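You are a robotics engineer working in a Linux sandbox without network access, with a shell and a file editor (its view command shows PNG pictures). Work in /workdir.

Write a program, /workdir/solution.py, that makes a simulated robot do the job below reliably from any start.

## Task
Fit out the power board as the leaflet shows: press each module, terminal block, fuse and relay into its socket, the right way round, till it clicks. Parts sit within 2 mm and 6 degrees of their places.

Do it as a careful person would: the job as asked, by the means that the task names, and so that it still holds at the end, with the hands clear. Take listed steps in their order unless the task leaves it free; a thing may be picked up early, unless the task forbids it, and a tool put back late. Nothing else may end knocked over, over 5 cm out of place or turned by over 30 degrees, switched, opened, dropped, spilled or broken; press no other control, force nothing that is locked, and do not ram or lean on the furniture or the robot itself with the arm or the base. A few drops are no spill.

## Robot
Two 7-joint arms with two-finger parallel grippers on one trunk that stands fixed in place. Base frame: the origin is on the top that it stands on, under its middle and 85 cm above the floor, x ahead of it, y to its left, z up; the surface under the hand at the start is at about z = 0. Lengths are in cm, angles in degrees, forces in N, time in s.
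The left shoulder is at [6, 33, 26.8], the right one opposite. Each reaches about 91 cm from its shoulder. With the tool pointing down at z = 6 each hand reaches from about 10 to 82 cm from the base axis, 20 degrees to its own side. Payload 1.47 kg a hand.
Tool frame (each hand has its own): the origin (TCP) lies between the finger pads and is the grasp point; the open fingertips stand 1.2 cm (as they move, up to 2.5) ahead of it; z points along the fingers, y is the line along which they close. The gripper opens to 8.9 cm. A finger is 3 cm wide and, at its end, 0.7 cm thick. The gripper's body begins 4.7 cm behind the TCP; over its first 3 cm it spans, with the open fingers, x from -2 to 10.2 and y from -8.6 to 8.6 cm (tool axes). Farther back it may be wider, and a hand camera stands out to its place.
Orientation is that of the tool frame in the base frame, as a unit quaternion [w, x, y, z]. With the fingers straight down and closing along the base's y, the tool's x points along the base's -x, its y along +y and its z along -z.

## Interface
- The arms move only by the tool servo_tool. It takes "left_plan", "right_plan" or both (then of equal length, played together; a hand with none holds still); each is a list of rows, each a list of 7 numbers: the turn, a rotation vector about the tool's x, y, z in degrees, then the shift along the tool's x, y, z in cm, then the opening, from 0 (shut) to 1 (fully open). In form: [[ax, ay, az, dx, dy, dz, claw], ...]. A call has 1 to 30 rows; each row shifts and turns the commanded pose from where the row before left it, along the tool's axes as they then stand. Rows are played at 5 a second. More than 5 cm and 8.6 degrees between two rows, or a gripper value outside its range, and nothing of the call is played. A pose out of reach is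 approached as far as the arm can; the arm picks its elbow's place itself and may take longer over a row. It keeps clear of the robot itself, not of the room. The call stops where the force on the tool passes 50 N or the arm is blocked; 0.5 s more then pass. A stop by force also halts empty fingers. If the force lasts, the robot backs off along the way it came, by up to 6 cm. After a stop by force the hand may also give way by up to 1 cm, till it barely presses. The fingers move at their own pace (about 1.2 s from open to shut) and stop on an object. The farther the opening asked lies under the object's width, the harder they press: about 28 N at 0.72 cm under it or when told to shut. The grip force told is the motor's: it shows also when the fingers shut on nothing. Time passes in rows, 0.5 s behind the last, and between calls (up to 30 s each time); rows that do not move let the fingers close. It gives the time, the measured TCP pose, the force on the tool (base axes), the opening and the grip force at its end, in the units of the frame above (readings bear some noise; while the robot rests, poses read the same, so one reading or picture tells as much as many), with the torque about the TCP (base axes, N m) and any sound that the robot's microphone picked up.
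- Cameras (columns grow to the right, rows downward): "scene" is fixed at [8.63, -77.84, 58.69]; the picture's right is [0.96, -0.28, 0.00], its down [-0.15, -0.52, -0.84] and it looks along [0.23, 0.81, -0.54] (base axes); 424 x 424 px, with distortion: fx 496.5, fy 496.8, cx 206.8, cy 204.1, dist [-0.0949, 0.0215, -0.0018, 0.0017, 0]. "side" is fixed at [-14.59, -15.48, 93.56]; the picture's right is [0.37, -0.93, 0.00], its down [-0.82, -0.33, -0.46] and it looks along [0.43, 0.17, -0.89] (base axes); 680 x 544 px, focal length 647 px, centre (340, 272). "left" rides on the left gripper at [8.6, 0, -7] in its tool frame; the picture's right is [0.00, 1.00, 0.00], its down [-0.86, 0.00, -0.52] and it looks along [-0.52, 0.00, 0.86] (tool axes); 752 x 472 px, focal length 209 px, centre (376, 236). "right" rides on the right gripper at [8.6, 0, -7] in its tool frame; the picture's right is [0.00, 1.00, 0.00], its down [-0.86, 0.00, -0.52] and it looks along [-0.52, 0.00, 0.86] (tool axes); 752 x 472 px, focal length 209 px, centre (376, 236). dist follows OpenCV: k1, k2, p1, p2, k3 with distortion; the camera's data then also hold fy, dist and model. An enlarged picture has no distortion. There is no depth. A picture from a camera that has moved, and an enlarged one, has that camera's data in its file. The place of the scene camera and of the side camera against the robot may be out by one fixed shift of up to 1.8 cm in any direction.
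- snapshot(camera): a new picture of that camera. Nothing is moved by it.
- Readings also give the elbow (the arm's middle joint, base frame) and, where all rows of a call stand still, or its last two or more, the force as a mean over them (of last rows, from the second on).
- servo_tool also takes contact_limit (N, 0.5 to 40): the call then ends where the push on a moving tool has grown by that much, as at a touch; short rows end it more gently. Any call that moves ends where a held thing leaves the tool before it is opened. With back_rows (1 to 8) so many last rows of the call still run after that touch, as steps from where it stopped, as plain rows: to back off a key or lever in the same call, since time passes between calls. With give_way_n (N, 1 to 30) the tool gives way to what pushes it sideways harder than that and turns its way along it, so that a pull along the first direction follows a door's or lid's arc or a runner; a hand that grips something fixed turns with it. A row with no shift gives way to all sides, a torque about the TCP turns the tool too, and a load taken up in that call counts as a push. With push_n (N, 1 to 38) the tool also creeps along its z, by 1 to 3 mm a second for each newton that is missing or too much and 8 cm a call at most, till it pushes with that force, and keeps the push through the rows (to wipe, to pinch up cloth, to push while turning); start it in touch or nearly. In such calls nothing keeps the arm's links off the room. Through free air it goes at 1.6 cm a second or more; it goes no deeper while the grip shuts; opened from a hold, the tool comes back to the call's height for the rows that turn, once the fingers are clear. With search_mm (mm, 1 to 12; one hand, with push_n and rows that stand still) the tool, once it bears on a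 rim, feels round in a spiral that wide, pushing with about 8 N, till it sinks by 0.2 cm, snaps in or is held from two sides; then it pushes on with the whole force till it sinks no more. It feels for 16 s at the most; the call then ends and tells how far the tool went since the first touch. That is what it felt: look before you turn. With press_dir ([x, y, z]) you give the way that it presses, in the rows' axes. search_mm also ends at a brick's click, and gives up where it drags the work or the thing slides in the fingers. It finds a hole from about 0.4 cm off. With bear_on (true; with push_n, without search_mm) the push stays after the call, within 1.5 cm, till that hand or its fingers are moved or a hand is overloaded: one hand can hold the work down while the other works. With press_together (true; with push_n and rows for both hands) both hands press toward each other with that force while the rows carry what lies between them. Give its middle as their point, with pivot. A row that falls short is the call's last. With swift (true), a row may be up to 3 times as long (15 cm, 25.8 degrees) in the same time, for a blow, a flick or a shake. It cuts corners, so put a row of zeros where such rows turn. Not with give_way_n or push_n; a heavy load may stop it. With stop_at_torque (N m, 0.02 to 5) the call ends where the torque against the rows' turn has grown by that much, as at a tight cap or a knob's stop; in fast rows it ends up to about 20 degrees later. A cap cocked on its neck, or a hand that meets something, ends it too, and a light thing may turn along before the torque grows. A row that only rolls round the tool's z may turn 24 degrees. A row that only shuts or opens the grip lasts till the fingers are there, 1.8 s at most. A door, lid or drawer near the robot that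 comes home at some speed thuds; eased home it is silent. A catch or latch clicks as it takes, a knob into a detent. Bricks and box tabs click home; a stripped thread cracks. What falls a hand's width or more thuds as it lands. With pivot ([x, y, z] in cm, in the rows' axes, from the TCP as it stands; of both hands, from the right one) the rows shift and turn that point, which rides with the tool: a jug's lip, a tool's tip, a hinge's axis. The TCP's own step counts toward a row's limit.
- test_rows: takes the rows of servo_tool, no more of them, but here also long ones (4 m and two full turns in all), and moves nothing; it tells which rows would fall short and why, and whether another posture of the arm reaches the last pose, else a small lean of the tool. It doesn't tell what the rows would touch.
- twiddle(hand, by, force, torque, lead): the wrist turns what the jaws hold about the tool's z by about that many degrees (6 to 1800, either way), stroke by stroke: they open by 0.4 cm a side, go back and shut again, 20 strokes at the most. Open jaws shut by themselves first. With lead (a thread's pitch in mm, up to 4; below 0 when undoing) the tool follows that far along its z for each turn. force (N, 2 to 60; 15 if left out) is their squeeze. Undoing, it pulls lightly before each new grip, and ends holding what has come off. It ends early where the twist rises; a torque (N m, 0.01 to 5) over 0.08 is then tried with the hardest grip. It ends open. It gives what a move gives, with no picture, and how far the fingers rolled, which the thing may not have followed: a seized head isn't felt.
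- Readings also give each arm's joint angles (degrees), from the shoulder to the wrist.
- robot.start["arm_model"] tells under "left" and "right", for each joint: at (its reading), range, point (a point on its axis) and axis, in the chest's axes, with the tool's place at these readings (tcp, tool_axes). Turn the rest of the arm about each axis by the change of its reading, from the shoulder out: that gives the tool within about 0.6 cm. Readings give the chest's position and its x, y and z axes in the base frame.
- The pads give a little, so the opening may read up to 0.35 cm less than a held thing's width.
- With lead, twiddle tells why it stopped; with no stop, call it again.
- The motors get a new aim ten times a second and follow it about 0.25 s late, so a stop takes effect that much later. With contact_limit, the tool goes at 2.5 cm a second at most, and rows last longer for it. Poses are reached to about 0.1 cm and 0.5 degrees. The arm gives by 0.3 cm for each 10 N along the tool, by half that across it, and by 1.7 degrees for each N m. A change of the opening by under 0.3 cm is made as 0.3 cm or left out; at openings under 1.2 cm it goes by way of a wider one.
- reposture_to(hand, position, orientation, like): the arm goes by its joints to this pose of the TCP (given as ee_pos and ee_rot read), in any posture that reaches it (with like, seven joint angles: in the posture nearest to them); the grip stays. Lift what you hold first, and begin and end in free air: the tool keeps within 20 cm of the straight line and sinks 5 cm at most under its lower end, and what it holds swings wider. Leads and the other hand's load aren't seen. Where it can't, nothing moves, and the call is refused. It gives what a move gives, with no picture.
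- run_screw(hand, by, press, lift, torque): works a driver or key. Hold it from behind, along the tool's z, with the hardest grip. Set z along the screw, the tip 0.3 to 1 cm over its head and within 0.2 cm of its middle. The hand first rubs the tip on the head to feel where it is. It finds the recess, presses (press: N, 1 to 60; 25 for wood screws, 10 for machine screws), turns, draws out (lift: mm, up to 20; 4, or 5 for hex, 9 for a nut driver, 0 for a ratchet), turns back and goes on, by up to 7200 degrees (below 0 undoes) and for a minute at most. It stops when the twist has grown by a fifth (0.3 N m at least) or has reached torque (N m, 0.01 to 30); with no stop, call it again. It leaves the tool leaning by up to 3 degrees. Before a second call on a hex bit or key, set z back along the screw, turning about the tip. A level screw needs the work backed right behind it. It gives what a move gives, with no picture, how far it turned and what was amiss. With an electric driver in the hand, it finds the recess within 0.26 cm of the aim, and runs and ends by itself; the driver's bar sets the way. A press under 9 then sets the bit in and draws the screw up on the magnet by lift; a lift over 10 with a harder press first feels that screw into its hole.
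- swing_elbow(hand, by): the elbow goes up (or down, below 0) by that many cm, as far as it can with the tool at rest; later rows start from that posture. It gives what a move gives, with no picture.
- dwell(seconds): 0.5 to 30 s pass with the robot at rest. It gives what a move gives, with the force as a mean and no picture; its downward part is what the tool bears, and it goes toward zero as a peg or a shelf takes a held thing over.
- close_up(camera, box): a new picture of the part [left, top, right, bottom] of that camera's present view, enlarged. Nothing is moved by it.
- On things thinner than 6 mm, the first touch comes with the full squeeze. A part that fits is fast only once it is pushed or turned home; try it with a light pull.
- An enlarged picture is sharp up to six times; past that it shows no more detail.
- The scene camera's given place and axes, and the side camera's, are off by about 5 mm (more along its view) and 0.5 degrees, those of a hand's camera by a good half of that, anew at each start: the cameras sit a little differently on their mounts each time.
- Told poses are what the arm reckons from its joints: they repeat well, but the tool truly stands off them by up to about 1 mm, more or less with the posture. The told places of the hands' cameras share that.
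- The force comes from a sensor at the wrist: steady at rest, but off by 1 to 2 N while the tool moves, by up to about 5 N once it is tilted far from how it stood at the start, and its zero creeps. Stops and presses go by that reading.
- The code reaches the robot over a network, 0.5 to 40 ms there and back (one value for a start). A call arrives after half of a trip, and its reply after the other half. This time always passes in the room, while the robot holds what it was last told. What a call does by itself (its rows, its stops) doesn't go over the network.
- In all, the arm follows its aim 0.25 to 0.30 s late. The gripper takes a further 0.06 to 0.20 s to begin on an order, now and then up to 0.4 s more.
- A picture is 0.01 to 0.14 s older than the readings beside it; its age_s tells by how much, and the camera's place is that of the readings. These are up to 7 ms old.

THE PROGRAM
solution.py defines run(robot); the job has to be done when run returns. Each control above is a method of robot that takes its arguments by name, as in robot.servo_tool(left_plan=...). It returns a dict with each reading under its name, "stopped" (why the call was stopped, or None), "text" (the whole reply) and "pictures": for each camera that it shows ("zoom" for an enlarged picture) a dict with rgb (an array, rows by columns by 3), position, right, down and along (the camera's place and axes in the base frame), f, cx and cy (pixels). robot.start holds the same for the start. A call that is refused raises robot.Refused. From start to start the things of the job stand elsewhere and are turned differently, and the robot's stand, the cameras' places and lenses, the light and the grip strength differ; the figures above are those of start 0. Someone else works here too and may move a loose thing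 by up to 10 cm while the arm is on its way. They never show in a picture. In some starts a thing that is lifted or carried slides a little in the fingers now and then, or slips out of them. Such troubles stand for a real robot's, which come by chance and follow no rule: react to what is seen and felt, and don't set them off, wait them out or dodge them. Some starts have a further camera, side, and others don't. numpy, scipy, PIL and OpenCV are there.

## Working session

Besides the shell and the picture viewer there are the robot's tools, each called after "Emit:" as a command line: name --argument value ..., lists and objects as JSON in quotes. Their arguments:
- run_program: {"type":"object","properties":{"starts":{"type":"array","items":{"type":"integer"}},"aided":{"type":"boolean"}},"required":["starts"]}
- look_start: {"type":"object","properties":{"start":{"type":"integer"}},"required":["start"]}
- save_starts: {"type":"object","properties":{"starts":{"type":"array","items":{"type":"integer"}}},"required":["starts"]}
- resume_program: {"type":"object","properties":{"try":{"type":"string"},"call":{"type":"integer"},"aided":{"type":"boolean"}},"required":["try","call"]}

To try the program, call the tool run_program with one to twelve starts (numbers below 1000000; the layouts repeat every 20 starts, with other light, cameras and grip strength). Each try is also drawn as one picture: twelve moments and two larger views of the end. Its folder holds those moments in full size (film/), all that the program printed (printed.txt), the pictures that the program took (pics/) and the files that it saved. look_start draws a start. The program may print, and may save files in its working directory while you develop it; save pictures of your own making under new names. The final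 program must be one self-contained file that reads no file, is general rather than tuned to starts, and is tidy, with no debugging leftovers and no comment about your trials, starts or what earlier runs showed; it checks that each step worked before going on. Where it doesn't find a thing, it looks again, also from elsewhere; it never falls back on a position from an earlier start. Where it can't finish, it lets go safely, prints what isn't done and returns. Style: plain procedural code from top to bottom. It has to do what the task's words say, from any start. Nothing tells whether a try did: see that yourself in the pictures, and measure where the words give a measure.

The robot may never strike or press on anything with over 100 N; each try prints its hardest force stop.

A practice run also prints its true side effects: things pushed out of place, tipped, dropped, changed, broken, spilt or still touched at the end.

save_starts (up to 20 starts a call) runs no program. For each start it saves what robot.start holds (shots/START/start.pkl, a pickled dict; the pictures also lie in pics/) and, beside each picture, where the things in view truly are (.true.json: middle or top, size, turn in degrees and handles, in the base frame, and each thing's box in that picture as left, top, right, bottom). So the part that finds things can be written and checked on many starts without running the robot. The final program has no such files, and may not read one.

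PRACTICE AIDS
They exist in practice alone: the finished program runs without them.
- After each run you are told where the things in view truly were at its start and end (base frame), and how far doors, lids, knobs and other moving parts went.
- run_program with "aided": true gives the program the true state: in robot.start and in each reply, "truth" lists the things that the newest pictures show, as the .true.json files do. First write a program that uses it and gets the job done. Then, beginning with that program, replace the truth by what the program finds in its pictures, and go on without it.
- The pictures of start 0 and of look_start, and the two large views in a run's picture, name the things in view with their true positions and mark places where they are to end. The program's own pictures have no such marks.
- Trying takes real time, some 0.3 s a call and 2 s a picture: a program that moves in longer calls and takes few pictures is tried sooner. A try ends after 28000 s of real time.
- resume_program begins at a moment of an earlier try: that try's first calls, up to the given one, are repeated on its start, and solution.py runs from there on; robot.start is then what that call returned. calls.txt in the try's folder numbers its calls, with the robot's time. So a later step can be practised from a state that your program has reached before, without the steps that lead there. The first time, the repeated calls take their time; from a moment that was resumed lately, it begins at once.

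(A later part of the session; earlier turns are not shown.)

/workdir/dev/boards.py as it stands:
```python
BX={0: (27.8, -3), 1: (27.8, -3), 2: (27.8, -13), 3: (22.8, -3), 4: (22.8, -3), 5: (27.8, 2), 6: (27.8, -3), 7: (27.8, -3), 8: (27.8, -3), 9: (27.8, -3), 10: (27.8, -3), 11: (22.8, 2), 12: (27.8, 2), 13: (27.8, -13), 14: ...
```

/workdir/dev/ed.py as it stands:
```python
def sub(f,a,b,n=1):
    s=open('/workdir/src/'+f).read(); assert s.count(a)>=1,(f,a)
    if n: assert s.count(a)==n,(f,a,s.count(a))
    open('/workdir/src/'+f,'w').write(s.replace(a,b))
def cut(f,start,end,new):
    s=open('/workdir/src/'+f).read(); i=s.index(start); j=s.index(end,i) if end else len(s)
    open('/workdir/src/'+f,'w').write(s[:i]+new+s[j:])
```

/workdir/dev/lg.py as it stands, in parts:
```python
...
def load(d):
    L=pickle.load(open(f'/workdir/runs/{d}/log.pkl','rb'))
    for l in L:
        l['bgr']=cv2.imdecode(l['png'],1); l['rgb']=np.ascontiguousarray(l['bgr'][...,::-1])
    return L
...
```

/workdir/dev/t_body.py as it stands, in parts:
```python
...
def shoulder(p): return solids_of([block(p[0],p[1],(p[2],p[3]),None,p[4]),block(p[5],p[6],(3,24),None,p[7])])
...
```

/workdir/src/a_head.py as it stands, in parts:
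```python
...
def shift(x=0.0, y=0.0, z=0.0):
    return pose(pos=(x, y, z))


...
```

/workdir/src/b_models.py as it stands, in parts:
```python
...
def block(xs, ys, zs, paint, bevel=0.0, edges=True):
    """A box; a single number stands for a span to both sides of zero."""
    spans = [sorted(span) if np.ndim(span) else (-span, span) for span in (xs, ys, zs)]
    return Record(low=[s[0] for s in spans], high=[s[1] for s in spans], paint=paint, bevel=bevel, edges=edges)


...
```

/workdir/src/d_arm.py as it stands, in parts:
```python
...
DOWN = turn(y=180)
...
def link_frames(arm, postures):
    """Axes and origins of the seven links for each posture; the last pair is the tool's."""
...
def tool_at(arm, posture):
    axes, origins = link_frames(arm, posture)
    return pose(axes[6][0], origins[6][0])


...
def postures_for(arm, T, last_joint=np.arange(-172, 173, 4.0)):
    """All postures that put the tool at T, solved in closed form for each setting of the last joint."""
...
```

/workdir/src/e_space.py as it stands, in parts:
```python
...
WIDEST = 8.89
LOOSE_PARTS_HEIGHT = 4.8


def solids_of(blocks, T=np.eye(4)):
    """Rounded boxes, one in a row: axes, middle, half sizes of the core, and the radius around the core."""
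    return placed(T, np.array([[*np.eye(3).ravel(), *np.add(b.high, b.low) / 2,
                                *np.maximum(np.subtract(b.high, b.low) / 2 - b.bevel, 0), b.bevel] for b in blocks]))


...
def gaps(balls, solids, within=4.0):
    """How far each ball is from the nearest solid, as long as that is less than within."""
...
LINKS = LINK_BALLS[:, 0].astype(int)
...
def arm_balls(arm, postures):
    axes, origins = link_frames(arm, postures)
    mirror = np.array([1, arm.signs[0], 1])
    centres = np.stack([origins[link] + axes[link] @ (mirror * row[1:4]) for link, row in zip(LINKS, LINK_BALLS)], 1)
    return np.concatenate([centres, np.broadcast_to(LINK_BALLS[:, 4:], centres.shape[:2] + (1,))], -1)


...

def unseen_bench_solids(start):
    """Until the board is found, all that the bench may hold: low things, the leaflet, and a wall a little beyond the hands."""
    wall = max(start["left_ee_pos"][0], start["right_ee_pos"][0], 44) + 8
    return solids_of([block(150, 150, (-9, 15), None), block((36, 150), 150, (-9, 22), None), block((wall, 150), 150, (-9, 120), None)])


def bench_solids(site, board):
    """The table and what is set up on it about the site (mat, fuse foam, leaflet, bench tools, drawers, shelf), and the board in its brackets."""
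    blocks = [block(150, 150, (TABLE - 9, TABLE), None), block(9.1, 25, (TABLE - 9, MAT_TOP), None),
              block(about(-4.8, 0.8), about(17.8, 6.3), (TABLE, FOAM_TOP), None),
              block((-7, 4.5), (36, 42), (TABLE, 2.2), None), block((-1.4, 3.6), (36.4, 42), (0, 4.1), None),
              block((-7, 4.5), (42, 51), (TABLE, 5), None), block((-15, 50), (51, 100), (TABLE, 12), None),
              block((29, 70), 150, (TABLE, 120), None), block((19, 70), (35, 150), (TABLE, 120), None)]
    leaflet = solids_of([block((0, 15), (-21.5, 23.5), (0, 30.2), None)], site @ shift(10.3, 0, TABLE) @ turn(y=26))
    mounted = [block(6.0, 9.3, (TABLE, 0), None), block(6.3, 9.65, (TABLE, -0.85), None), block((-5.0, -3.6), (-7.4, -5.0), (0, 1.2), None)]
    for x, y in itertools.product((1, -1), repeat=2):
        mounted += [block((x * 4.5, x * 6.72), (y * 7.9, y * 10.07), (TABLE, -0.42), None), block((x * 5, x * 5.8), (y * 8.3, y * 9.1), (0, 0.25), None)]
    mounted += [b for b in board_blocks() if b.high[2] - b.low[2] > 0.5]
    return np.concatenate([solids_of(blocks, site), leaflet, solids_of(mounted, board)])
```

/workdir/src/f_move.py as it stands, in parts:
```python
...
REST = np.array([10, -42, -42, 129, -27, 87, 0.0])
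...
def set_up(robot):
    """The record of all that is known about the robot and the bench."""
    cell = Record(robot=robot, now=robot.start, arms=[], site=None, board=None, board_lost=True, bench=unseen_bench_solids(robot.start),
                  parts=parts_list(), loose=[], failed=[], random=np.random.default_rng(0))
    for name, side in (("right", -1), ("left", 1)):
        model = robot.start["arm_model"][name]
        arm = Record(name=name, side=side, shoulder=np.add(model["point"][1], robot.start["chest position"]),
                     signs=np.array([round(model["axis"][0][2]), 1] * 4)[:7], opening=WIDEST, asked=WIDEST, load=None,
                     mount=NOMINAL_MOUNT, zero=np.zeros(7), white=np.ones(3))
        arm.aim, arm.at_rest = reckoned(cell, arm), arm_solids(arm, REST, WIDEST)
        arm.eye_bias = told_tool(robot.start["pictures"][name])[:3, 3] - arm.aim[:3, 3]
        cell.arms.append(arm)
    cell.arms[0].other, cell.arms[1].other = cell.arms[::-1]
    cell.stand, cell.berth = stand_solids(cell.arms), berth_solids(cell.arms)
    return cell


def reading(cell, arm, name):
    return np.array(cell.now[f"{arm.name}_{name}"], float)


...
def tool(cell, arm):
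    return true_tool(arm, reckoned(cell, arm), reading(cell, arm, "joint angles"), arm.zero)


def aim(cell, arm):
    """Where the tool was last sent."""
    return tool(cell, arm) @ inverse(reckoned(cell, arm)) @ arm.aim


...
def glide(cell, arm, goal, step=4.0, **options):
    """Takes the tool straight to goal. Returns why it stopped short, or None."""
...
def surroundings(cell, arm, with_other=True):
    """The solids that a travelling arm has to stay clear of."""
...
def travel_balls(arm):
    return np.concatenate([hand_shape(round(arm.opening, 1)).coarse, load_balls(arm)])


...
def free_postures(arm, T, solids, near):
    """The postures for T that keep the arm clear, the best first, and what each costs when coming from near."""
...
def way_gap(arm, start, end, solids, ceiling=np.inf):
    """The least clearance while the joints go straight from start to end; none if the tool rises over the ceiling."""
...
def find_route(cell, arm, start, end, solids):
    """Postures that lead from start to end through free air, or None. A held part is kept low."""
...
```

```bash
cd /workdir && cat src/k_handle.py src/l_fit.py src/m_run.py
```

```text
# ---------------------------------------------------------------- picking up, putting down and passing from hand to hand

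def held(cell, arm):
    return tool(cell, arm) @ arm.load.in_hand


def view_of(cell, arm, kind, T, covers=(), shadowless=False):
    """A close picture of the part at T, taken at rest."""
    settle(cell)
    view = bench_view(cell, arm, carry(T, kind.middle), kind.radius + 1.0)
    view.blockers += covers
    view.shadowless = shadowless
    return view


def close_in(cell, arm, kind, T, grip, covers=()):
    """Looks at the part, comes closer, looks again, and lines the open fingers up just short of it. Returns its pose."""
    views = []
    short = fingertip(grip.width) - carry(inverse(grip.pose), kind.corners)[:, 2].min() + 0.5
    for last in (False, True):
        views.append(view_of(cell, arm, kind, T, covers, bool(covers)))
        T, merit = track(cell, kind, views, T, [(0.2, 0.2, 0.2, 0, 0, 0)])
        if merit < 0.15:
            raise Setback(f"the {kind.name} is no longer where it was")
        move(cell, arm, T @ grip.pose @ shift(z=-short - 0.4 * (not last)), 1.5, contact_limit=6)
    return T


def slide_over(cell, arm, kind, T, grip):
    """Slides the open fingers over the part. A grip that reaches down to the bench goes by touch."""
    goal = T @ grip.pose
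    tips = carry(goal, [(x, y * grip.opening / 2, fingertip(grip.width)) for x in (-1.6, 1.6) for y in (-1, 1)])
    height = (tips[:, 2] - ground(cell, tips)).min()
    by_touch = height < 0.6 and tips[:, 2].min() < carry(T, kind.corners)[:, 2].min() + 0.12
    stopped = glide(cell, arm, goal @ shift(z=by_touch * (min(height, 0) - 0.25)), 0.3, contact_limit=3)
    if by_touch and not stopped:
        glide(cell, arm, goal @ shift(z=max(height, 0) + 0.25), 0.05, contact_limit=2)
    if carry(inverse(goal), tool(cell, arm)[:3, 3])[2] < min(height, 0) - 0.3:
        raise Setback(f"the fingers met something on their way to the {kind.name}")


def grasp(cell, arm, kind, T, grip):
    slide_over(cell, arm, kind, T, grip)
    if abs(set_fingers(cell, arm, grip.width - 0.75 if grip.width > 1.2 and grip.firmness < 0.6 else 0) - grip.width) > 0.25:
        set_fingers(cell, arm, grip.opening)
        raise Setback(f"the {kind.name} did not come squarely between the fingers")
    arm.load = Record(kind=kind, grip=grip, in_hand=between_pads(inverse(tool(cell, arm)) @ T, grip))


def pinch(cell, arm, kind, T, grip):
    """Closes the fingers bit by bit on a part that may turn between them."""
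    slide_over(cell, arm, kind, T, grip)
    for under in (0.4, 0.8, 1.2):
        if set_fingers(cell, arm, grip.width - under) > 0.3 and reading(cell, arm, "gripper_force") > 10:
            arm.load = Record(kind=kind, grip=grip, in_hand=inverse(tool(cell, arm)) @ T)
            return
    set_fingers(cell, arm, grip.opening)
    raise Setback(f"the {kind.name} did not stay between the fingers")


def between_pads(in_hand, grip):
    """The part's pose in the hand once the pads have squared and centred it."""
    off = in_hand @ grip.pose
    return shift(off[0, 3], 0, off[2, 3]) @ turn(y=turn_vector(off[:3, :3])[1]) @ inverse(grip.pose)


def seen_in_hand(cell, kind, view, T):
    """Where a picture shows a part that was held at T. A part that slides between the pads is likeliest to slide down."""
    down_the_pads = (view.tool @ turn(y=arctan(-view.tool[2, 0], -view.tool[2, 2])))[:3, :3]
    return track(cell, kind, [view], T, [(0.02, 0.01, 0.4, 0, 1, 0), (0.15, 0.03, 0.3, 0.4, 6, 0.4)], down_the_pads)


def check_hold(cell, arm):
    """Looks how the part sits in the hand, in case it has slid."""
    load = arm.load
    if abs(reading(cell, arm, "opening") - load.grip.width) > 0.25:
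        raise Setback(f"the {load.kind.name} is no longer squarely between the fingers")
    view = view_of(cell, arm, load.kind, held(cell, arm), shadowless=True)
    seen, merit = seen_in_hand(cell, load.kind, view, view.tool @ load.in_hand)
    if merit < 0.02:
        raise Setback(f"the {load.kind.name} has shifted in the fingers")
    load.in_hand = inverse(view.tool) @ seen
    return view


def approach(cell, arm, T, opening, posture):
    """Brings the hand onto its line of approach to T. A place that it sets out for again and again gets less favoured."""
    park(cell, arm.other)
    set_fingers(cell, arm, opening)
    cell.failed.append((arm, T))
    if not visit(cell, arm, [backed_off(T)], posture):
        raise Setback(f"the {arm.name} arm finds no way to the part")


def way_from_under(cell, thing):
    """How a part that is tucked under the board's edge has to be drawn out before it can come up; no way at all for any other."""
    corners, edge = carry(inverse(cell.board) @ thing.pose, thing.kind.corners), np.array([6.0, 9.3])
    under = corners[(corners[:, 2] < 0.1) & (abs(corners[:, :2]) < edge).all(1), :2]
    if corners[:, 2].min() > -0.5 or not len(under):
        return np.zeros(3)
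    depth = (edge - abs(under)).max(0)
    return cell.board[:3, depth.argmin()] * np.sign(under[0, depth.argmin()]) * (depth.min() + 0.4)


def pick_up(cell, thing, pickup, take=grasp):
    """Goes to a loose part, takes it and lifts it clear of the bench."""
    arm, grip = pickup.arm, pickup.grip
    approach(cell, arm, thing.pose @ grip.pose, grip.opening, pickup.posture)
    cell.loose = [other for other in cell.loose if other is not thing]
    take(cell, arm, thing.kind, close_in(cell, arm, thing.kind, thing.pose, grip), grip)
    if way_from_under(cell, thing).any():
        move(cell, arm, shift(*way_from_under(cell, thing)) @ aim(cell, arm), 0.2, contact_limit=6)
    lifted = shift(z=1.2) @ aim(cell, arm)
    stopped = glide(cell, arm, lifted, 0.6)
    if stopped not in (None, OUT_OF_REACH):
        raise Setback(f"the {thing.kind.name} did not come up: {stopped}")
    move(cell, arm, shift(z=-1.2) @ backed_off(lifted), 2.5)


def drag(cell, thing, plan):
    """Presses the shut fingertips lightly on a part and slides it along the bench, as far as it goes easily."""
    arm, kind = plan.arm, thing.kind
    approach(cell, arm, thing.pose @ plan.grip.pose, 0, plan.posture)
    T, merit = track(cell, kind, [view_of(cell, arm, kind, thing.pose, board_covers(cell))], thing.pose, [(0.2, 0.2, 0.02, 0, 0, 0)])
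    if merit < 0.1:
        raise Setback(f"the {kind.name} is no longer where it was")
    start = T @ plan.grip.pose
    if not glide(cell, arm, shift(z=0.3) @ start @ shift(z=-0.4), 1.5, contact_limit=4):
        unloaded, steps = reading(cell, arm, "wrist_force"), round(np.linalg.norm(plan.way) / 0.3)
        glide(cell, arm, shift(z=-0.5) @ start, 0.08, contact_limit=2)
        for _ in range(steps):
            press(cell, arm, LIGHT_PRESS, unloaded, start[2, 3] - 1.2)
            glide(cell, arm, shift(*plan.way / steps) @ aim(cell, arm), 0.15)
            if np.linalg.norm((reading(cell, arm, "wrist_force") - unloaded)[:2]) > 1.5 * LIGHT_PRESS:
                break
        thing.pose = shift(*(tool(cell, arm) - start)[:2, 3]) @ T
    move(cell, arm, backed_off(shift(z=0.5) @ tool(cell, arm)), 1.5, contact_limit=10)


def release(cell, arm, play=0.2):
    set_fingers(cell, arm, max(arm.load.grip.opening, reading(cell, arm, "opening") + 2 * play))
    arm.load = None


def open_and_leave(cell, arm, distance, play=0.2):
    release(cell, arm, play)
    move(cell, arm, aim(cell, arm) @ shift(z=-distance), 1.0, contact_limit=10)


def set_down_here(cell, arm):
    """Lowers what the hand holds till it touches, and lets go."""
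    kind = arm.load.kind
    corners = carry(held(cell, arm), kind.corners)
    drop = (corners[:, 2] - ground(cell, corners)).min()
    if not glide(cell, arm, shift(z=0.8 - drop) @ aim(cell, arm), 1.5, contact_limit=4):
        glide(cell, arm, shift(z=-1.4) @ aim(cell, arm), 0.08, contact_limit=2)
    cell.loose.append(Record(kind=kind, pose=held(cell, arm), score=9))
    open_and_leave(cell, arm, 8, 0.6)


def put_down(cell, arm, keep_from=()):
    """Sets what the hand holds down in the open, well away from the places keep_from."""
    load, T = arm.load, tool(cell, arm)
    axes = pose(T[:3, :3]) if T[2, 2] < -0.7 else DOWN
    park(cell, arm.other)
    for place in [place for place in free_spots(cell, T[:3, 3]) if all(np.linalg.norm(place - other) > 12 for other in keep_from)]:
        poses = []
        for yaw in range(0, 360, 30):
            lying = turn(z=yaw) @ axes @ load.in_hand
            lowest = min(carry(lying, load.kind.corners)[:, 2].min(), moved(turn(z=yaw) @ axes, hand_shape(round(arm.opening, 1)).tips)[:, 2].min())
            goal = shift(*place - carry(lying, load.kind.middle) * [1, 1, 0] - [0, 0, lowest]) @ turn(z=yaw) @ axes
            if cost_at(cell, arm, goal, arm.opening, solids_around(cell, None))[0] < 8:
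                poses.append(shift(z=7.5) @ goal)
        if visit(cell, arm, poses):
            return set_down_here(cell, arm)
    raise Setback(f"the {arm.name} hand finds no place to put the {load.kind.name} down")


def right_way_round(kind, view, T):
    """Whether a view of the part's top agrees with T better than with T turned about its upright."""
    lens = evidence_about(view, carry(T, kind.middle))
    scores = [exact_score(kind, lens, fit_pose(kind.model, T @ turn(z=yaw), [view], (0.05, 0.05, 0.05, 1, 1, 1), (0.06, 0.03))[0])[0]
              for yaw in (0, 90, 180, 270)]
    return kind.either_way or scores[0] > max(scores) - 0.3


def meet(cell, giver, taking, meeting):
    """Brings the part to the meeting place and the other hand to where it sees it, choosing another place if need be."""
    load = giver.load
    for _ in range(4):
        if (meeting and visit(cell, giver, [meeting.pose @ inverse(load.in_hand)], meeting.postures[0])
                and visit(cell, giver.other, [held(cell, giver) @ taking.pose @ shift(z=-7)], meeting.postures[1])):
            return
        meeting = plan_meeting(cell, giver, Record(pose=inverse(load.in_hand), opening=load.grip.opening), taking)
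    raise Setback("the hands find no way to meet")


def hand_over(cell, giver, plan):
    """The other hand takes the part with the grip that it is put in with."""
    taker, kind, taking = giver.other, giver.load.kind, plan.taking
    check_hold(cell, giver)
    set_fingers(cell, taker, taking.opening)
    meet(cell, giver, taking, plan.meeting)
    first = check_hold(cell, giver)
    covers = [(hand_shape(round(giver.opening, 1)).model, tool(cell, giver))]
    second = view_of(cell, taker, kind, held(cell, giver), covers, True)
    seen, _ = track(cell, kind, [second], held(cell, giver), [(0.15, 0.15, 0.15, 0, 0, 0)])
    as_it_seemed = right_way_round(kind, second, seen)
    between_arms = shift(*(seen - held(cell, giver))[:3, 3])
    second.eye = inverse(between_arms) @ second.eye
    squared, _ = fit_pose(kind.model, held(cell, giver), [first, second], (0.03, 0.03, 0.03, 2, 2, 2), (0.08, 0.05, 0.03, 0.015))
    grasp(cell, taker, kind, close_in(cell, taker, kind, between_arms @ squared, taking, covers), taking)
    open_and_leave(cell, giver, 7)
    check_hold(cell, taker)
    park(cell, giver)
    if not as_it_seemed:
        raise Setback(f"the {kind.name} is not the way round that it seemed")


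# ---------------------------------------------------------------- putting a part in


def board_nearby(cell, arm, part):
    """The board's pose as this arm has it in its present posture; the board has a little play in its brackets."""
    view = look(cell, arm, carry(cell.board, part.seat[:3, 3]), 6.5)
    view.blockers += fitted_covers(cell, cell.board) + [(part.kind.model, held(cell, arm) if arm.load else cell.board @ part.seat)]
    board, support = fit_pose(BOARD, cell.board, [view], (0.1, 0.1, 0.05, 0.05, 0.05, 0.3), (0.25, 0.15, 0.1, 0.06, 0.03), cell.board @ part.seat)
    if support < 0.22:
        cell.board_lost = True
        raise Setback("the power board is not where it was")
    return board


def try_socket(cell, arm, kind, seat, aside):
    """Sets the held part on its socket and presses, hard only once it begins to sink. Returns whether it clicked."""
    home = seat @ inverse(arm.load.in_hand) @ shift(x=aside)
    move(cell, arm, shift(z=kind.pins + 0.3) @ home, 0.5, contact_limit=4)
    unloaded = reading(cell, arm, "wrist_force")
    glide(cell, arm, shift(z=0.2) @ home, 0.1, contact_limit=3)
    touched = tool(cell, arm)[2, 3]
    clicked = press(cell, arm, TRIAL_PRESS, unloaded, home[2, 3] - 0.3)
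    if not clicked and tool(cell, arm)[2, 3] < max(touched - 0.15, home[2, 3] + kind.pins - 0.25):
        clicked = press(cell, arm, HARDEST_PRESS, unloaded, home[2, 3] - 0.3)
    glide(cell, arm, tool(cell, arm))
    return clicked


def put_in(cell, arm, part):
    """Lines the held part up over its socket, presses it in and lets go. Returns whether it clicked."""
    kind, load, seats = part.kind, arm.load, seats_of(cell, part)
    if not visit(cell, arm, [shift(z=6.5) @ seat @ inverse(load.in_hand) for seat in seats]):
        cell.failed += [(arm, seat @ inverse(load.in_hand)) for seat in seats]
        raise Setback(f"the {arm.name} arm finds no way to the {kind.name}'s socket")
    on_board_as = inverse(cell.board) @ min(seats, key=lambda seat: apart(seat, held(cell, arm))[1])
    check_hold(cell, arm)
    seat = board_nearby(cell, arm, part) @ on_board_as
    for aside in (0, -0.12, 0.12, 0, -0.24, 0.24):
        move(cell, arm, shift(z=kind.pins + 1.2) @ seat @ inverse(load.in_hand), 1.5, contact_limit=5)
        check_hold(cell, arm)
        seat = board_nearby(cell, arm, part) @ on_board_as
        clicked = try_socket(cell, arm, kind, seat, aside)
        if not clicked:
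            check_hold(cell, arm)
        if clicked or (inverse(seat) @ held(cell, arm))[2, 3] < kind.pins - 0.3:
            open_and_leave(cell, arm, 3)
            return clicked
    raise Setback(f"the {kind.name} does not enter its socket")


def standing_in_socket(cell, arm, part):
    """Looks at the socket. Returns the part's pose there against its seat, or None if it is not seen to stand in it."""
    settle(cell)
    board, kind = board_nearby(cell, arm, part), part.kind
    view = view_of(cell, arm, kind, board @ part.seat, [(BOARD, board)] + fitted_covers(cell, board))
    fits = [track(cell, kind, [view], board @ part.seat @ shift(z=height), [(0.02, 0.02, 0.15, 2, 2, 1)], board[:3, :3])
            for height in (0, 0.7 * kind.pins)]
    lens = evidence_about(view, carry(board @ part.seat, kind.middle))
    T, merit = max(fits, key=lambda fit: exact_score(kind, lens, fit[0])[0])
    return inverse(board @ part.seat) @ T if merit > 0.15 else None


def press_from_above(cell, arm, part):
    """Presses a part that stands in its socket home with the shut fingertips. Returns whether it clicked."""
    kind, seat = part.kind, cell.board @ part.seat
    move(cell, arm, shift(z=4) @ aim(cell, arm))
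    set_fingers(cell, arm, 0)
    solids = np.concatenate([fixed_solids(cell), placed(seat, kind.solids)])
    homes = [seat @ shift(z=kind.top + fingertip(0)) @ turn(z=yaw) @ DOWN for yaw in range(0, 360, 90)]
    homes = [T for T in homes if gaps(moved(T, hand_shape(0.0).tips), solids).min() > -0.05 and cost_at(cell, arm, T, 0, solids)[0] < np.inf]
    if not visit(cell, arm, [shift(z=6.5) @ T for T in homes]):
        raise Setback(f"the {arm.name} hand finds no way to press on the {kind.name}")
    settle(cell)
    home = board_nearby(cell, arm, part) @ inverse(cell.board) @ min(homes, key=lambda T: apart(T, tool(cell, arm))[1])
    move(cell, arm, shift(z=kind.pins + 0.5) @ home, 1.0, contact_limit=4)
    unloaded = reading(cell, arm, "wrist_force")
    glide(cell, arm, home, 0.1, contact_limit=3)
    clicked = press(cell, arm, HARDEST_PRESS, unloaded, home[2, 3] - 0.3)
    move(cell, arm, shift(z=3) @ tool(cell, arm), 1.0)
    set_fingers(cell, arm, 3.5)
    return clicked


def see_home(cell, arm, part, clicked):
    """Makes sure that the part is home, and presses it once more if it did not click."""
    part.fitted = clicked
    if not clicked and standing_in_socket(cell, arm, part) is not None:
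        part.fitted = press_from_above(cell, arm, part)
    if not part.fitted:
        standing = standing_in_socket(cell, arm, part)
        part.fitted = standing is not None and standing[2, 3] < 0.12
    move(cell, arm, shift(z=4.5) @ aim(cell, arm))
    if not part.fitted:
        raise Setback(f"the {part.kind.name} did not go home")


# ---------------------------------------------------------------- the job

ATTEMPTS = 16


def back_off(cell, arm):
    """Brings a hand clear of the other hand and of the bench. What will not come along is let go."""
    if arm.load and reading(cell, arm, "opening") < arm.asked + 0.12:
        arm.load = None
    if arm.load and arm.other.load:
        release(cell, arm)
    if not arm.load and arm.opening < 1.3:
        set_fingers(cell, arm, 1.3)
    T = tool(cell, arm)
    if apart(T, tool(cell, arm.other))[0] < 10 and not arm.load and T[2, 3] > 7:
        glide(cell, arm, T @ shift(z=-7), 1.5, contact_limit=12)
    elif T[2, 3] < 11.5:
        stopped = glide(cell, arm, shift(z=12 - T[2, 3]) @ T, 1.5, contact_limit=12)
        if arm.load and stopped not in (None, OUT_OF_REACH):
            release(cell, arm)
        if stopped:
            glide(cell, arm, backed_off(tool(cell, arm)), 1.5, contact_limit=12)


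def recover(cell):
    """Leaves both hands empty and clear after a setback. What one of them still holds is put down in the open."""
    for lay_down in (put_down, put_down, set_down_here):
        try:
            settle(cell, 1.5)
            for arm in sorted(cell.arms, key=lambda arm: arm.load is not None):
                back_off(cell, arm)
            for arm in cell.arms:
                if arm.load:
                    lay_down(cell, arm)
            return
        except Exception as setback:
            print(f"Setback while clearing the hands: {setback}")


def survey(cell):
    """Finds the board and takes a first look at the parts to both sides of it."""
    cell.site = None
    for arm in cell.arms:
        T = tool(cell, arm)
        if T[2, 3] < arm.shoulder[2] + 3:
            glide(cell, arm, shift(z=arm.shoulder[2] + 3 - T[2, 3]) @ T)
    find_board(cell)
    calibrate(cell)
    for side in (1, -1):
        scan(cell, cell.board[1, 3] + 20 * side, 0)


def make_room(cell, thing):
    """Moves a neighbour that keeps the fingers from a part well away from it. Returns whether there was one to move."""
    other = in_the_way(cell, thing)
    other = other and inspect(cell, other)
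    pinching = other and plan_pinch(cell, other)
    if pinching:
        pick_up(cell, other, pinching, pinch)
        put_down(cell, pinching.arm, [middle_of(thing)])
    return bool(pinching)


def bring_out(cell, thing, stuck):
    """Makes a part that lies awkwardly easier to get at: lifts or slides it into the open, or moves its neighbour."""
    pinching, tucked = plan_pinch(cell, thing), way_from_under(cell, thing).any()
    sliding = None if pinching and tucked else plan_drag(cell, thing)
    if pinching and not (sliding and sliding.cost < pinching.cost):
        pick_up(cell, thing, pinching, pinch)
        return put_down(cell, pinching.arm)
    if (tucked or stuck or not sliding) and make_room(cell, thing):
        return
    if not sliding:
        raise Setback(f"neither hand can get at the {thing.kind.name}")
    drag(cell, thing, sliding)


def fit_once(cell, part, thing, attempt):
    """Fits the part, or else makes it easier to get at."""
    stuck = attempt % 3 == 2 and sum(np.linalg.norm(T[:3, 3] - middle_of(thing)) < 4.5 for _, T in cell.failed) > 1
    plan = None if stuck else plan_direct(cell, part, thing) or plan_handover(cell, part, thing, 0.1 if part.shifted else 0.2)
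    if plan is None:
        part.shifted = True
        return bring_out(cell, thing, stuck)
    arm = plan.arm
    pick_up(cell, thing, plan)
    if plan.taking:
        hand_over(cell, arm, plan)
        arm = arm.other
    else:
        check_hold(cell, arm)
    see_home(cell, arm, part, put_in(cell, arm, part))


def fit(cell, part):
    """Finds and fits one part, looking over the bench again after each setback."""
    seen = [middle_of(thing)[1] for thing in cell.loose if thing.kind is part.kind]
    part.last_seen, cell.failed, afresh = np.mean(seen or cell.board[1, 3]), [], False
    for attempt in range(ATTEMPTS):
        try:
            if cell.board_lost:
                find_board(cell)
            thing = find(cell, part, afresh) or find(cell, part, True)
            if thing is None:
                print(f"The {part.kind.name} is not to be found.")
                return
            fit_once(cell, part, thing, attempt)
            afresh = False
        except Exception as setback:
            print(f"Setback with the {part.kind.name}: {setback}")
            afresh = True
            recover(cell)
        if part.fitted:
            return


def withdraw(cell):
    """Takes both hands away from the bench."""
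    for arm in cell.arms * 2:
        try:
            park(cell, arm)
        except Exception as setback:
            print(f"Setback while withdrawing: {setback}")
            recover(cell)


def run(robot):
    """Looks over the bench, fits the parts in order, comes back once more to any that are left, and tells how it went."""
    cell = set_up(robot)
    for _ in range(3):
        try:
            survey(cell)
            break
        except Exception as setback:
            print(f"Setback while looking over the bench: {setback}")
            cell.board = None
            recover(cell)
    for part in cell.parts * 2:
        if cell.board is not None and not part.fitted:
            fit(cell, part)
    withdraw(cell)
    missing = [part.kind.name for part in cell.parts if not part.fitted]
    print("Not done: " + ", ".join(missing) if missing else "All parts are in their sockets.")
```

```bash
cd /workdir && cat dev/t_first.py; cat dev/lib.py; cat dev/devlog.py dev/devrun.py dev/names.py; cp -r src bak/src_032
```

```text
from fcases import *
for k in range(20):
    S=pickle.load(open(f'/workdir/shots/{k}/start.pkl','rb')); cell=set_up(Record(start=S)); out=[]
    B=shift(*BX[k],2.08); true=np.concatenate([bench_solids(B,B),cell.stand])
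    for arm in cell.arms[::-1]:
        q=reading(cell,arm,'joint angles'); T=tool_at(arm,q)
        if T[2,3]<29.8:
            P=postures_for(arm,shift(z=29.8-T[2,3])@T); q=P[abs(P-q).sum(1).argmin()]
        sol=surroundings(cell,arm)
        if arm.name=='right':
            cell.now={**S,'left_joint angles':REST.tolist()}; sol=surroundings(cell,arm); goal=free_postures(arm,shift(28,-6,28)@DOWN,sol,q)[0][0]
        else: goal=REST
        r=find_route(cell,arm,q,goal,sol)
        out.append((T[:3,3].round(0).tolist(),round(way_gap(arm,q,q,sol),1),r and len(r),r and round(min(way_gap(arm,a,b,true) for a,b in zip([q]+r,r)),1)))
    print(k,BX[k],str(out).replace('np.float64',''))
import sys,glob
for _f in sorted(glob.glob('/workdir/src/[a-y]_*.py')): exec(compile(open(_f).read(),_f,'exec'))
np.set_printoptions(precision=3,suppress=True,linewidth=200)
def mkview(l,C=None,M=None):
    if C is None: C,M=l['position'],np.array([l['right'],l['down'],l['along']])
    M=Rotation.from_matrix(M).as_matrix()
    return Record(image=cv2.GaussianBlur(l['rgb'].astype(np.float32),(0,0),0.8),eye=pose(M.T,C),f=l['f'],centre=np.array([l['cx'],l['cy']])-0.5,blockers=[])
def draw(view,items,gamma=0.7,r=1,up=1):
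    im=np.ascontiguousarray((255*(np.clip(view.image,0,255)/255)**gamma).astype(np.uint8)[...,::-1])
    if up!=1: im=cv2.resize(im,None,fx=up,fy=up,interpolation=cv2.INTER_CUBIC)
    for model,T in items:
        for p in outline(model,T,view).pixel: cv2.circle(im,tuple((((p+.5)*up-.5)*16).round().astype(int)),16*r,(255,0,255) ,-1,cv2.LINE_AA,4)
    return im
def crop(im,view,X,r,size=None,up=1):
    p,d=project(view,np.array([X],float));r=int(r*view.f/d[0]*up)
    M=np.float32([[1,0,r-p[0,0]*up],[0,1,r-p[0,1]*up]]);o=cv2.warpAffine(im,M,(2*r,2*r))
    return cv2.resize(o,(size,size),interpolation=cv2.INTER_AREA) if size else o
def load2(run):
    import pickle
    L=pickle.load(open(f'/workdir/runs/{run}/log.pkl','rb')); V=[]
    for k,l in enumerate(L):
        bgr=cv2.imdecode(l['png'],1)
        V.append(Record(**{**l,'bgr':bgr,'number':k},image=cv2.GaussianBlur(bgr[...,::-1].astype(np.float32),(0,0),0.8)/l['white'].astype(np.float32),blockers=[(hand_shape(round(l['opening'],1)).model,l['tool'])],shadowless=False))
    return V
def show(v,g=.65): return np.ascontiguousarray((255*(v.bgr/255.)**g).astype(np.uint8))
def wires(im,v,solids,col=(0,255,0)):
    for r in solids:
        T=pose(r[:9].reshape(3,3),r[9:12]); h=r[12:15]+r[15]
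        c=np.array(list(itertools.product(*zip(-h,h))),float)
        for i in range(8):
            for j in (1,2,4):
                if not i&j:
                    p,d=project(v,carry(T,np.linspace(c[i],c[i|j],30)))
                    for k in range(29):
                        if min(d[k],d[k+1])>2 and abs(p[k:k+2]).max()<5000: cv2.line(im,tuple(p[k].round().astype(int)),tuple(p[k+1].round().astype(int)),col,1,cv2.LINE_AA)
def load3(run):
    """old logs, recalibrated with the joint-zero model"""
    import pickle,os
    V=load2(run)
    if not hasattr(V[0],'bias'): return V
    cell=set_up(Record(start=pickle.load(open('/workdir/shots/0/start.pkl','rb')))); cell.board=V[-1].board
    for v in V: v.tool=shift(*v.bias)@v.tool
    f=f'/tmp/cal_{run}.pkl'
    if not os.path.exists(f):
        g=globals(); keep=g['board_sightings']
        g['board_sightings']=lambda cell,arm:[(v,fit_pose(BOARD,cell.board,[v],(1,1,1,2,2,2),(.8,.6,.5,.4,.3,.2,.12,.06,.03))[0]) for v in [v for v in V if v.tag=='calib' and v.hand==arm.name][1:]]
        calibrate(cell); g['board_sightings']=keep
        pickle.dump((cell.board,{a.name:(a.mount,a.zero) for a in cell.arms}),open(f,'wb'))
    B,S=pickle.load(open(f,'rb'))
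    for v in V:
        arm=cell.arms[v.hand=='left']; v.tool=true_tool(arm,v.tool,v.joints,S[v.hand][1]); v.eye=v.tool@S[v.hand][0]; v.board=B; v.blockers=[(v.blockers[0][0],v.tool)]
    return V
import pickle,time,sys
np.set_printoptions(precision=2,suppress=True,linewidth=200)
LOG=[]; TAG=['']; DEV=open('dev.txt','w'); CELL=[None]
def note(*a): print(*a,file=DEV,flush=True)
def who(n=2,depth=3):
    out=[];f=sys._getframe(n)
    while f and len(out)<depth:
        if f.f_code.co_name not in('call','glide','move','look','_look','bench_view','view_of','wrapped','<genexpr>','<lambda>'): out.append(f.f_code.co_name)
        f=f.f_back
    return '<'.join(out)
class Spy:
    def __init__(s,real): s.real=real; s.start=real.start; s.Refused=real.Refused; s.n=0; s.last=None
    def __getattr__(s,name):
        def call(**k):
            s.n+=1
            try: r=getattr(s.real,name)(**k)
            except s.real.Refused as e: note('#',s.n,who(),name,'REFUSED',str(e)[:200],k.get('like')); raise
            s.last=r
            if name in('servo_tool','reposture_to'):
                h=k.get('hand') or ('left' if 'left_plan' in k else 'right'); opts={a:b for a,b in k.items() if 'plan' not in a and a not in('hand','position','orientation','like')}
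                extra=' | '.join(l for l in r['text'].split('\n') if not l.startswith(('t:','left_','right_','chest')) and l.strip() and 'joints allow' not in l and 'stops so far' not in l and 'head pan' not in l)
                note(f"#{s.n} t{r['t']:.1f} {who()} {h[0]}",opts or '',np.array(r[h+'_ee_pos']),*(('q',np.round(r[h+'_joint angles']).astype(int)) if name[0]=='r' else ('F',np.array(r[h+'_wrist_force']),'w',r[h+'_opening'],'g',r[h+'_gripper_force'])),extra[:400],'STOP '+r['stopped'] if r['stopped'] and r['stopped'] not in extra else '')
            return r
        return call
_set_up=set_up
def set_up(robot):
    CELL[0]=_set_up(Spy(robot)); return CELL[0]
_look=look
def look(cell,arm,target,half):
    v=_look(cell,arm,target,half); r=cell.robot.last; p=r['pictures']['zoom']
    v.number=len(LOG)
    LOG.append(dict(tag=TAG[0],caller=who(1),call=cell.robot.n,hand=arm.name,t=cell.now['t'],png=cv2.imencode('.png',p['rgb'][...,::-1])[1],tool=v.tool,eye=v.eye,f=v.f,centre=v.centre,white=arm.white.copy(),opening=arm.opening,target=np.array(target),
        truth=r.get('truth'),mount=arm.mount.copy(),zero=arm.zero.copy(),board=cell.board,other=(tool(cell,arm.other),arm.other.opening,reading(cell,arm.other,'joint angles')),joints=reading(cell,arm,'joint angles'),fits=[],load=arm.load and (arm.load.kind.name,arm.load.in_hand.copy())))
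    return v
_track=track
def track(cell,kind,views,T,spread,axes=np.eye(3)):
    R,s=_track(cell,kind,views,T,spread,axes); A=views[-1].tool[:3,:3]
    note('   track',who(1,2),'v',[v.number for v in views],'sup %.2f'%s,'d(tool)',(carry(R,kind.middle)-carry(T,kind.middle))@A,turn_vector(R[:3,:3]@T[:3,:3].T)@A)
    for v in views: LOG[v.number]['fits'].append((kind.name,R,T))
    return R,s
_pose_in=pose_in
def pose_in(cell,kind,views,target,radius):
    r=_pose_in(cell,kind,views,target,radius)
    if len(views)>1 or r.score>2: note('   pose_in',kind.name,[v.number for v in views],middle_of(r),'tilt %.0f score %.1f merit %.2f lead %.1f'%(np.degrees(np.arccos(r.pose[2,2])),r.score,r.merit,r.lead))
    for v in views: LOG[v.number]['fits'].append((kind.name,r.pose,None))
    return r
def save_log(): pickle.dump(LOG,open('log.pkl','wb'))
def gs(g): return f"ax{abs(g.pose[:3,1]).argmax()} w{g.width:.2f}/{g.opening:.1f} f{g.firmness:.2f} tip {carry(g.pose,(0,0,fingertip(g.width)))} z {g.pose[:3,2]}"

_recover=recover
def recover(cell):
    e=sys.exc_info()[1]
    if e is not None and not isinstance(e,_Setback): note('EXC',traceback.format_exc()); print(traceback.format_exc()[-600:])
    _recover(cell)
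import traceback
def _wrap(name,after):
    f=globals()[name]
    def wrapped(*a,**k):
        t=time.process_time(); r=f(*a,**k); after(r,time.process_time()-t,*a,**k); return r
    globals()[name]=wrapped
def _plan(label):
    def after(r,dt,cell,*a):
        if r is None: note('PLAN',label,'none','%.1fs'%dt)
        elif hasattr(r,'grip'): note('PLAN',label,r.arm.name,gs(r.grip),'cost %.1f'%r.cost,getattr(r,'way',''),'%.1fs'%dt,*(('\n     taking',gs(r.taking),'meet',r.meeting.pose[:3,3],'%.1f'%r.meeting.cost) if r.taking else ()))
        else: note('PLAN',label,r.arm.name,r.start[:3,3],r.way,'%.1fs'%dt)
    return after
for _n in('plan_direct','plan_handover','plan_pinch','plan_drag'): _wrap(_n,_plan(_n))
_wrap('standing_in_socket',lambda r,dt,*a: note('   STANDING',None if r is None else (r[:3,3],turn_vector(r[:3,:3]))))
_wrap('board_nearby',lambda r,dt,cell,arm,part: note('   board_nearby v',len(LOG)-1,carry(r,part.seat[:3,3])-carry(cell.board,part.seat[:3,3]),turn_vector(r[:3,:3]@cell.board[:3,:3].T)))
_wrap('right_way_round',lambda r,dt,*a: r or note('   WRONG WAY'))
_wrap('try_socket',lambda r,dt,cell,arm,kind,seat,aside: note('   TRY aside',aside,'clicked',r,'height %.2f'%(inverse(seat)@held(cell,arm))[2,3],'home z %.2f'%(seat@inverse(arm.load.in_hand))[2,3]))
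_wrap('calibrate',lambda r,dt,cell: note('BOARD',cell.board[:3,3],turn_vector(cell.board[:3,:3])))
_wrap('find_route',lambda r,dt,cell,arm,*a: (r is None or len(r)>1 or dt>1) and note('   route',arm.name,r and len(r),'%.1fs'%dt))
_fit=fit
def fit(cell,part):
    TAG[0]=part.kind.name; note('=====',part.kind.name,'t',cell.now['t'],'call',cell.robot.n); r=_fit(cell,part); note('===== RESULT',part.kind.name,part.fitted); save_log(); return r
_Setback=Setback
class Setback(_Setback):
    def __init__(s,m): super().__init__(m); note('SETBACK',who(2),m)
_run=run
def run(robot):
    try: _run(robot)
    except Exception: note(traceback.format_exc()); print(traceback.format_exc()[-1200:])
    finally: save_log(); print('t',CELL[0].now['t'],'calls',CELL[0].robot.n)
# undefined or unused global names in solution.py
import ast,builtins,symtable
src=open('/workdir/solution.py').read(); top=symtable.symtable(src,'s','exec')
defined={s.get_name() for s in top.get_symbols() if s.is_assigned() or s.is_imported() or s.is_namespace()}
used=set()
def walk(t):
    for s in t.get_symbols():
        if s.is_referenced() and (t is top or s.is_global()): used.add(s.get_name())
        if t is not top and t.get_type()=='function' and s.is_local() and not s.is_referenced() and not s.get_name().startswith(('_','.')) and not any(s.get_name() in [x.get_name() for x in c.get_symbols()] for c in t.get_children()): print('unused local',t.get_name(),s.get_name())
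    for c in t.get_children(): walk(c)
walk(top)
print('undefined:',used-defined-set(dir(builtins)),'unused:',defined-used-{'run'})
```

View /workdir/start0/pics/000_scene.png

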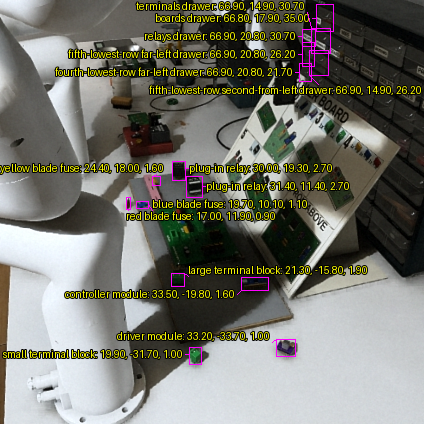

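```bash
cd /workdir/dev && export OMP_NUM_THREADS=1 OPENBLAS_NUM_THREADS=1 && cat > t_first2.py <<'E'
from fcases import *
for k in range(20):
    S=pickle.load(open(f'/workdir/shots/{k}/start.pkl','rb')); cell=set_up(Record(start=S)); out=[]
    B=shift(*BX[k],2.08); true=bench_solids(B,B)[:10]
    arm=cell.arms[1]
    q=reading(cell,arm,'joint angles'); T=tool_at(arm,q)
    if T[2,3]<29.8:
        P=postures_for(arm,shift(z=29.8-T[2,3])@T); q=P[abs(P-q).sum(1).argmin()]
    sol=surroundings(cell,arm)
    r=find_route(cell,arm,q,REST,sol)
    def g(a,b,s):
        postures = np.linspace(a, b, 30)
        axes, origins = link_frames(arm, postures); balls = travel_balls(arm)
        centres = origins[6][:, None] + balls[:, :3] @ axes[6].transpose(0, 2, 1)
        swept = np.concatenate([centres, np.broadcast_to(balls[:, 3:], centres.shape[:2] + (1,))], -1)
        al=np.concatenate([swept,arm_balls(arm,postures)[:,LINKS>0]],1); G=gaps(al,s); i=np.unravel_index(G.argmin(),G.shape)
        return G.min(),al[i][:3].round(0)
    res=[(j,)+min((g(a,b,true[j:j+1]) for a,b in zip([q]+r,r)),key=lambda t:t[0]) for j in range(10)]
    print(k,BX[k],T[:3,3].round(0),len(r),[(j,round(float(d),1),p.tolist()) for j,d,p in res if d<1.5])
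print(tool_at(cell.arms[1],REST)[:3,3])
E
python3 t_first2.py; grep -l "" /workdir/shots/0/*.true.json /workdir/shots/0/pics/*.true.json 2>/dev/null
```

```text
0 (27.8, -3) [42. 20. 32.] 2 [(8, 0.8, [46.0, 31.0, 38.0])]
1 (27.8, -3) [34. 19. 34.] 1 [(8, -0.2, [46.0, 36.0, 38.0])]
2 (27.8, -13) [39.  6. 32.] 2 []
3 (22.8, -3) [35. 17. 35.] 1 [(8, -6.1, [47.0, 38.0, 41.0])]
4 (22.8, -3) [38. 26. 29.] 1 [(8, -5.6, [47.0, 38.0, 38.0])]
5 (27.8, 2) [40. 48. 32.] 1 [(8, 0.0, [44.0, 48.0, 43.0])]
6 (27.8, -3) [41. 22. 31.] 1 [(8, -3.5, [50.0, 36.0, 38.0])]
7 (27.8, -3) [44. 28. 25.] 1 [(8, -4.1, [50.0, 36.0, 37.0])]
8 (27.8, -3) [42. 27. 28.] 1 [(8, -2.1, [48.0, 37.0, 36.0])]
9 (27.8, -3) [45. 28. 25.] 1 [(8, -4.6, [51.0, 36.0, 35.0])]
10 (27.8, -3) [41. 20. 28.] 2 [(8, 0.7, [46.0, 31.0, 37.0])]
11 (22.8, 2) [37. 38. 35.] 1 [(8, -1.4, [41.0, 38.0, 46.0])]
12 (27.8, 2) [49. 35. 26.] 3 [(7, 1.5, [53.0, 35.0, 41.0]), (8, -4.4, [49.0, 37.0, 41.0])]
13 (27.8, -13) [38. 10. 32.] 2 []
14 (27.8, -3) [55. 30. 25.] 1 [(7, -5.1, [59.0, 30.0, 41.0]), (8, -10.8, [53.0, 38.0, 53.0])]
15 (27.8, -3) [40. 24. 31.] 1 [(8, -2.1, [48.0, 37.0, 38.0])]
16 (27.8, -3) [40. 23. 28.] 1 [(8, -2.8, [49.0, 36.0, 37.0])]
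17 (27.8, -13) [39.  6. 28.] 2 []
18 (22.8, -8) [45. 21. 29.] 2 [(7, -0.0, [49.0, 21.0, 41.0]), (8, -6.4, [48.0, 33.0, 37.0])]
19 (22.8, -8) [42. 19. 32.] 2 [(8, -4.2, [45.0, 32.0, 39.0])]
[27.549 57.927 30.424]
/workdir/shots/0/pics/000_left.true.json
/workdir/shots/0/pics/000_right.true.json
/workdir/shots/0/pics/000_scene.true.json
/workdir/shots/0/pics/000_side.true.json
```

```bash
cd /workdir && cat dev/ed.py && python3 - <<'E'
exec(open('/workdir/dev/ed.py').read())
cut('src/e_space.py','def unseen_bench_solids(start):','def bench_solids','''def unseen_bench_solids():
    """Until the board is found, all that the bench may hold: low things, the leaflet, and a wall a little beyond the hands."""
    return solids_of([block(150, 150, (-9, 15), None), block((36, 150), 150, (-9, 22), None),
                      block((DRAWN_BACK + 10, 150), 150, (-9, 120), None)])


''')
sub('src/e_space.py','LOOSE_PARTS_HEIGHT = 4.8\n','LOOSE_PARTS_HEIGHT = 4.8\nDRAWN_BACK = 34\n')
sub('src/f_move.py','unseen_bench_solids(robot.start)','unseen_bench_solids()')
sub('src/m_run.py','''    cell.site = None
    for arm in cell.arms:
        T = tool(cell, arm)
        if T[2, 3] < arm.shoulder[2] + 3:
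            glide(cell, arm, shift(z=arm.shoulder[2] + 3 - T[2, 3]) @ T)
''','''    cell.site = None
    for arm in cell.arms:
        x, _, z = tool(cell, arm)[:3, 3]
        for way in (shift(z=max(arm.shoulder[2] + 3 - z, 0)), shift(x=min(DRAWN_BACK - x, 0))):
            if way[:3, 3].any():
                glide(cell, arm, way @ aim(cell, arm), 2.5)
''')
E
cd dev && export OMP_NUM_THREADS=1 OPENBLAS_NUM_THREADS=1 && cat > t_first.py <<'E'
from fcases import *
for k in range(20):
    S=pickle.load(open(f'/workdir/shots/{k}/start.pkl','rb')); cell=set_up(Record(start=S)); out=[]
    B=shift(*BX[k],2.08); true=np.concatenate([bench_solids(B,B),cell.stand]); now=dict(S)
    for arm in cell.arms:
        q=reading(cell,arm,'joint angles'); T=tool_at(arm,q)
        G=shift(min(34-T[0,3],0),0,max(29.8-T[2,3],0))@T
        P=postures_for(arm,G); now[arm.name+'_joint angles']=P[abs(P-q).sum(1).argmin()].tolist(); now[arm.name+'_ee_pos']=G[:3,3].tolist()
    cell.now=now
    for arm in cell.arms[::-1]:
        q=reading(cell,arm,'joint angles'); T=tool_at(arm,q)
        sol=surroundings(cell,arm)
        if arm.name=='right':
            cell.now={**now,'left_joint angles':REST.tolist(),'left_ee_pos':[27,58,30]}; sol=surroundings(cell,arm); goal=free_postures(arm,shift(28,-6,28)@DOWN,sol,q)[0][0]
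        else: goal=REST
        r=find_route(cell,arm,q,goal,sol)
        out.append((T[:3,3].round(0).tolist(),round(way_gap(arm,q,q,sol),1),r and len(r),r and round(min(way_gap(arm,a,b,true) for a,b in zip([q]+r,r)),1)))
    print(k,BX[k],str(out).replace('np.float64',''))
E
python3 t_first.py; cd ..; for n in 120 125 130 135 140; do echo $n $(cat src/*.py | awk "length>$n" | wc -l); done; python3 -c "import black" ; python3 -c "import pyflakes"
```

```text
def sub(f,a,b,n=1):
    s=open('/workdir/src/'+f).read(); assert s.count(a)>=1,(f,a)
    if n: assert s.count(a)==n,(f,a,s.count(a))
    open('/workdir/src/'+f,'w').write(s.replace(a,b))
def cut(f,start,end,new):
    s=open('/workdir/src/'+f).read(); i=s.index(start); j=s.index(end,i) if end else len(s)
    open('/workdir/src/'+f,'w').write(s[:i]+new+s[j:])
0 (27.8, -3) [([34.0, 20.0, 32.0], (3.4), 1, (0.0)), ([34.0, -13.0, 33.0], (3.4), 1, (3.4))]
1 (27.8, -3) [([34.0, 19.0, 34.0], (3.4), 1, (0.0)), ([34.0, -13.0, 34.0], (3.4), 1, (3.4))]
2 (27.8, -13) [([34.0, 6.0, 32.0], (3.4), 1, (-3.6)), ([34.0, -32.0, 30.0], (3.4), 1, (3.4))]
3 (22.8, -3) [([34.0, 17.0, 35.0], (3.4), 1, (-5.6)), ([34.0, -16.0, 30.0], (3.4), 1, (3.4))]
4 (22.8, -3) [([34.0, 26.0, 30.0], (3.4), 1, (-3.1)), ([34.0, -6.0, 30.0], (3.4), 1, (3.4))]
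5 (27.8, 2) [([34.0, 48.0, 32.0], (3.4), 1, (3.4)), ([34.0, 1.0, 30.0], (3.4), 1, (3.4))]
6 (27.8, -3) [([34.0, 22.0, 31.0], (3.4), 1, (0.3)), ([34.0, -16.0, 30.0], (3.4), 1, (3.4))]
7 (27.8, -3) [([34.0, 28.0, 30.0], (3.4), 1, (2.0)), ([34.0, -15.0, 34.0], (3.4), 1, (3.4))]
8 (27.8, -3) [([34.0, 27.0, 30.0], (3.4), 1, (2.6)), ([34.0, -9.0, 30.0], (3.4), 1, (3.4))]
9 (27.8, -3) [([34.0, 28.0, 30.0], (3.4), 1, (2.2)), ([34.0, -6.0, 30.0], (3.4), 1, (3.4))]
10 (27.8, -3) [([34.0, 20.0, 30.0], (3.4), 1, (-0.0)), ([34.0, -13.0, 35.0], (3.4), 1, (3.4))]
11 (22.8, 2) [([34.0, 38.0, 35.0], (3.4), 1, (2.5)), ([34.0, 3.0, 30.0], (3.4), 1, (3.4))]
12 (27.8, 2) [([34.0, 35.0, 30.0], (3.4), 3, (-5.0)), ([34.0, -8.0, 34.0], (3.4), 1, (3.4))]
13 (27.8, -13) [([34.0, 10.0, 32.0], (3.4), 1, (-2.6)), ([34.0, -22.0, 30.0], (3.4), 1, (3.4))]
14 (27.8, -3) [([34.0, 30.0, 30.0], (3.4), 1, (2.6)), ([34.0, -10.0, 30.0], (3.4), 1, (3.4))]
15 (27.8, -3) [([34.0, 24.0, 31.0], (3.4), 1, (0.9)), ([34.0, -13.0, 31.0], (3.4), 1, (3.4))]
16 (27.8, -3) [([34.0, 23.0, 30.0], (3.4), 1, (0.6)), ([34.0, -12.0, 32.0], (3.4), 1, (3.4))]
17 (27.8, -13) [([34.0, 6.0, 30.0], (3.4), 1, (-3.5)), ([34.0, -28.0, 33.0], (3.4), 1, (3.4))]
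18 (22.8, -8) [([34.0, 21.0, 30.0], (3.4), 1, (-4.9)), ([34.0, -17.0, 30.0], (3.4), 1, (3.4))]
19 (22.8, -8) [([34.0, 19.0, 32.0], (3.4), 1, (-4.6)), ([34.0, -23.0, 33.0], (3.4), 1, (3.4))]
120 132
125 93
130 60
135 37
140 21Traceback (most recent call last):
  File "<stdin>", line 2, in <module>
  File "<string>", line 6, in cut
FileNotFoundError: [Errno 2] No such file or directory: '/workdir/src/src/e_space.py'
Traceback (most recent call last):
  File "<string>", line 1, in <module>
    import black
ModuleNotFoundError: No module named 'black'
Traceback (most recent call last):
  File "<string>", line 1, in <module>
    import pyflakes
ModuleNotFoundError: No module named 'pyflakes'
```

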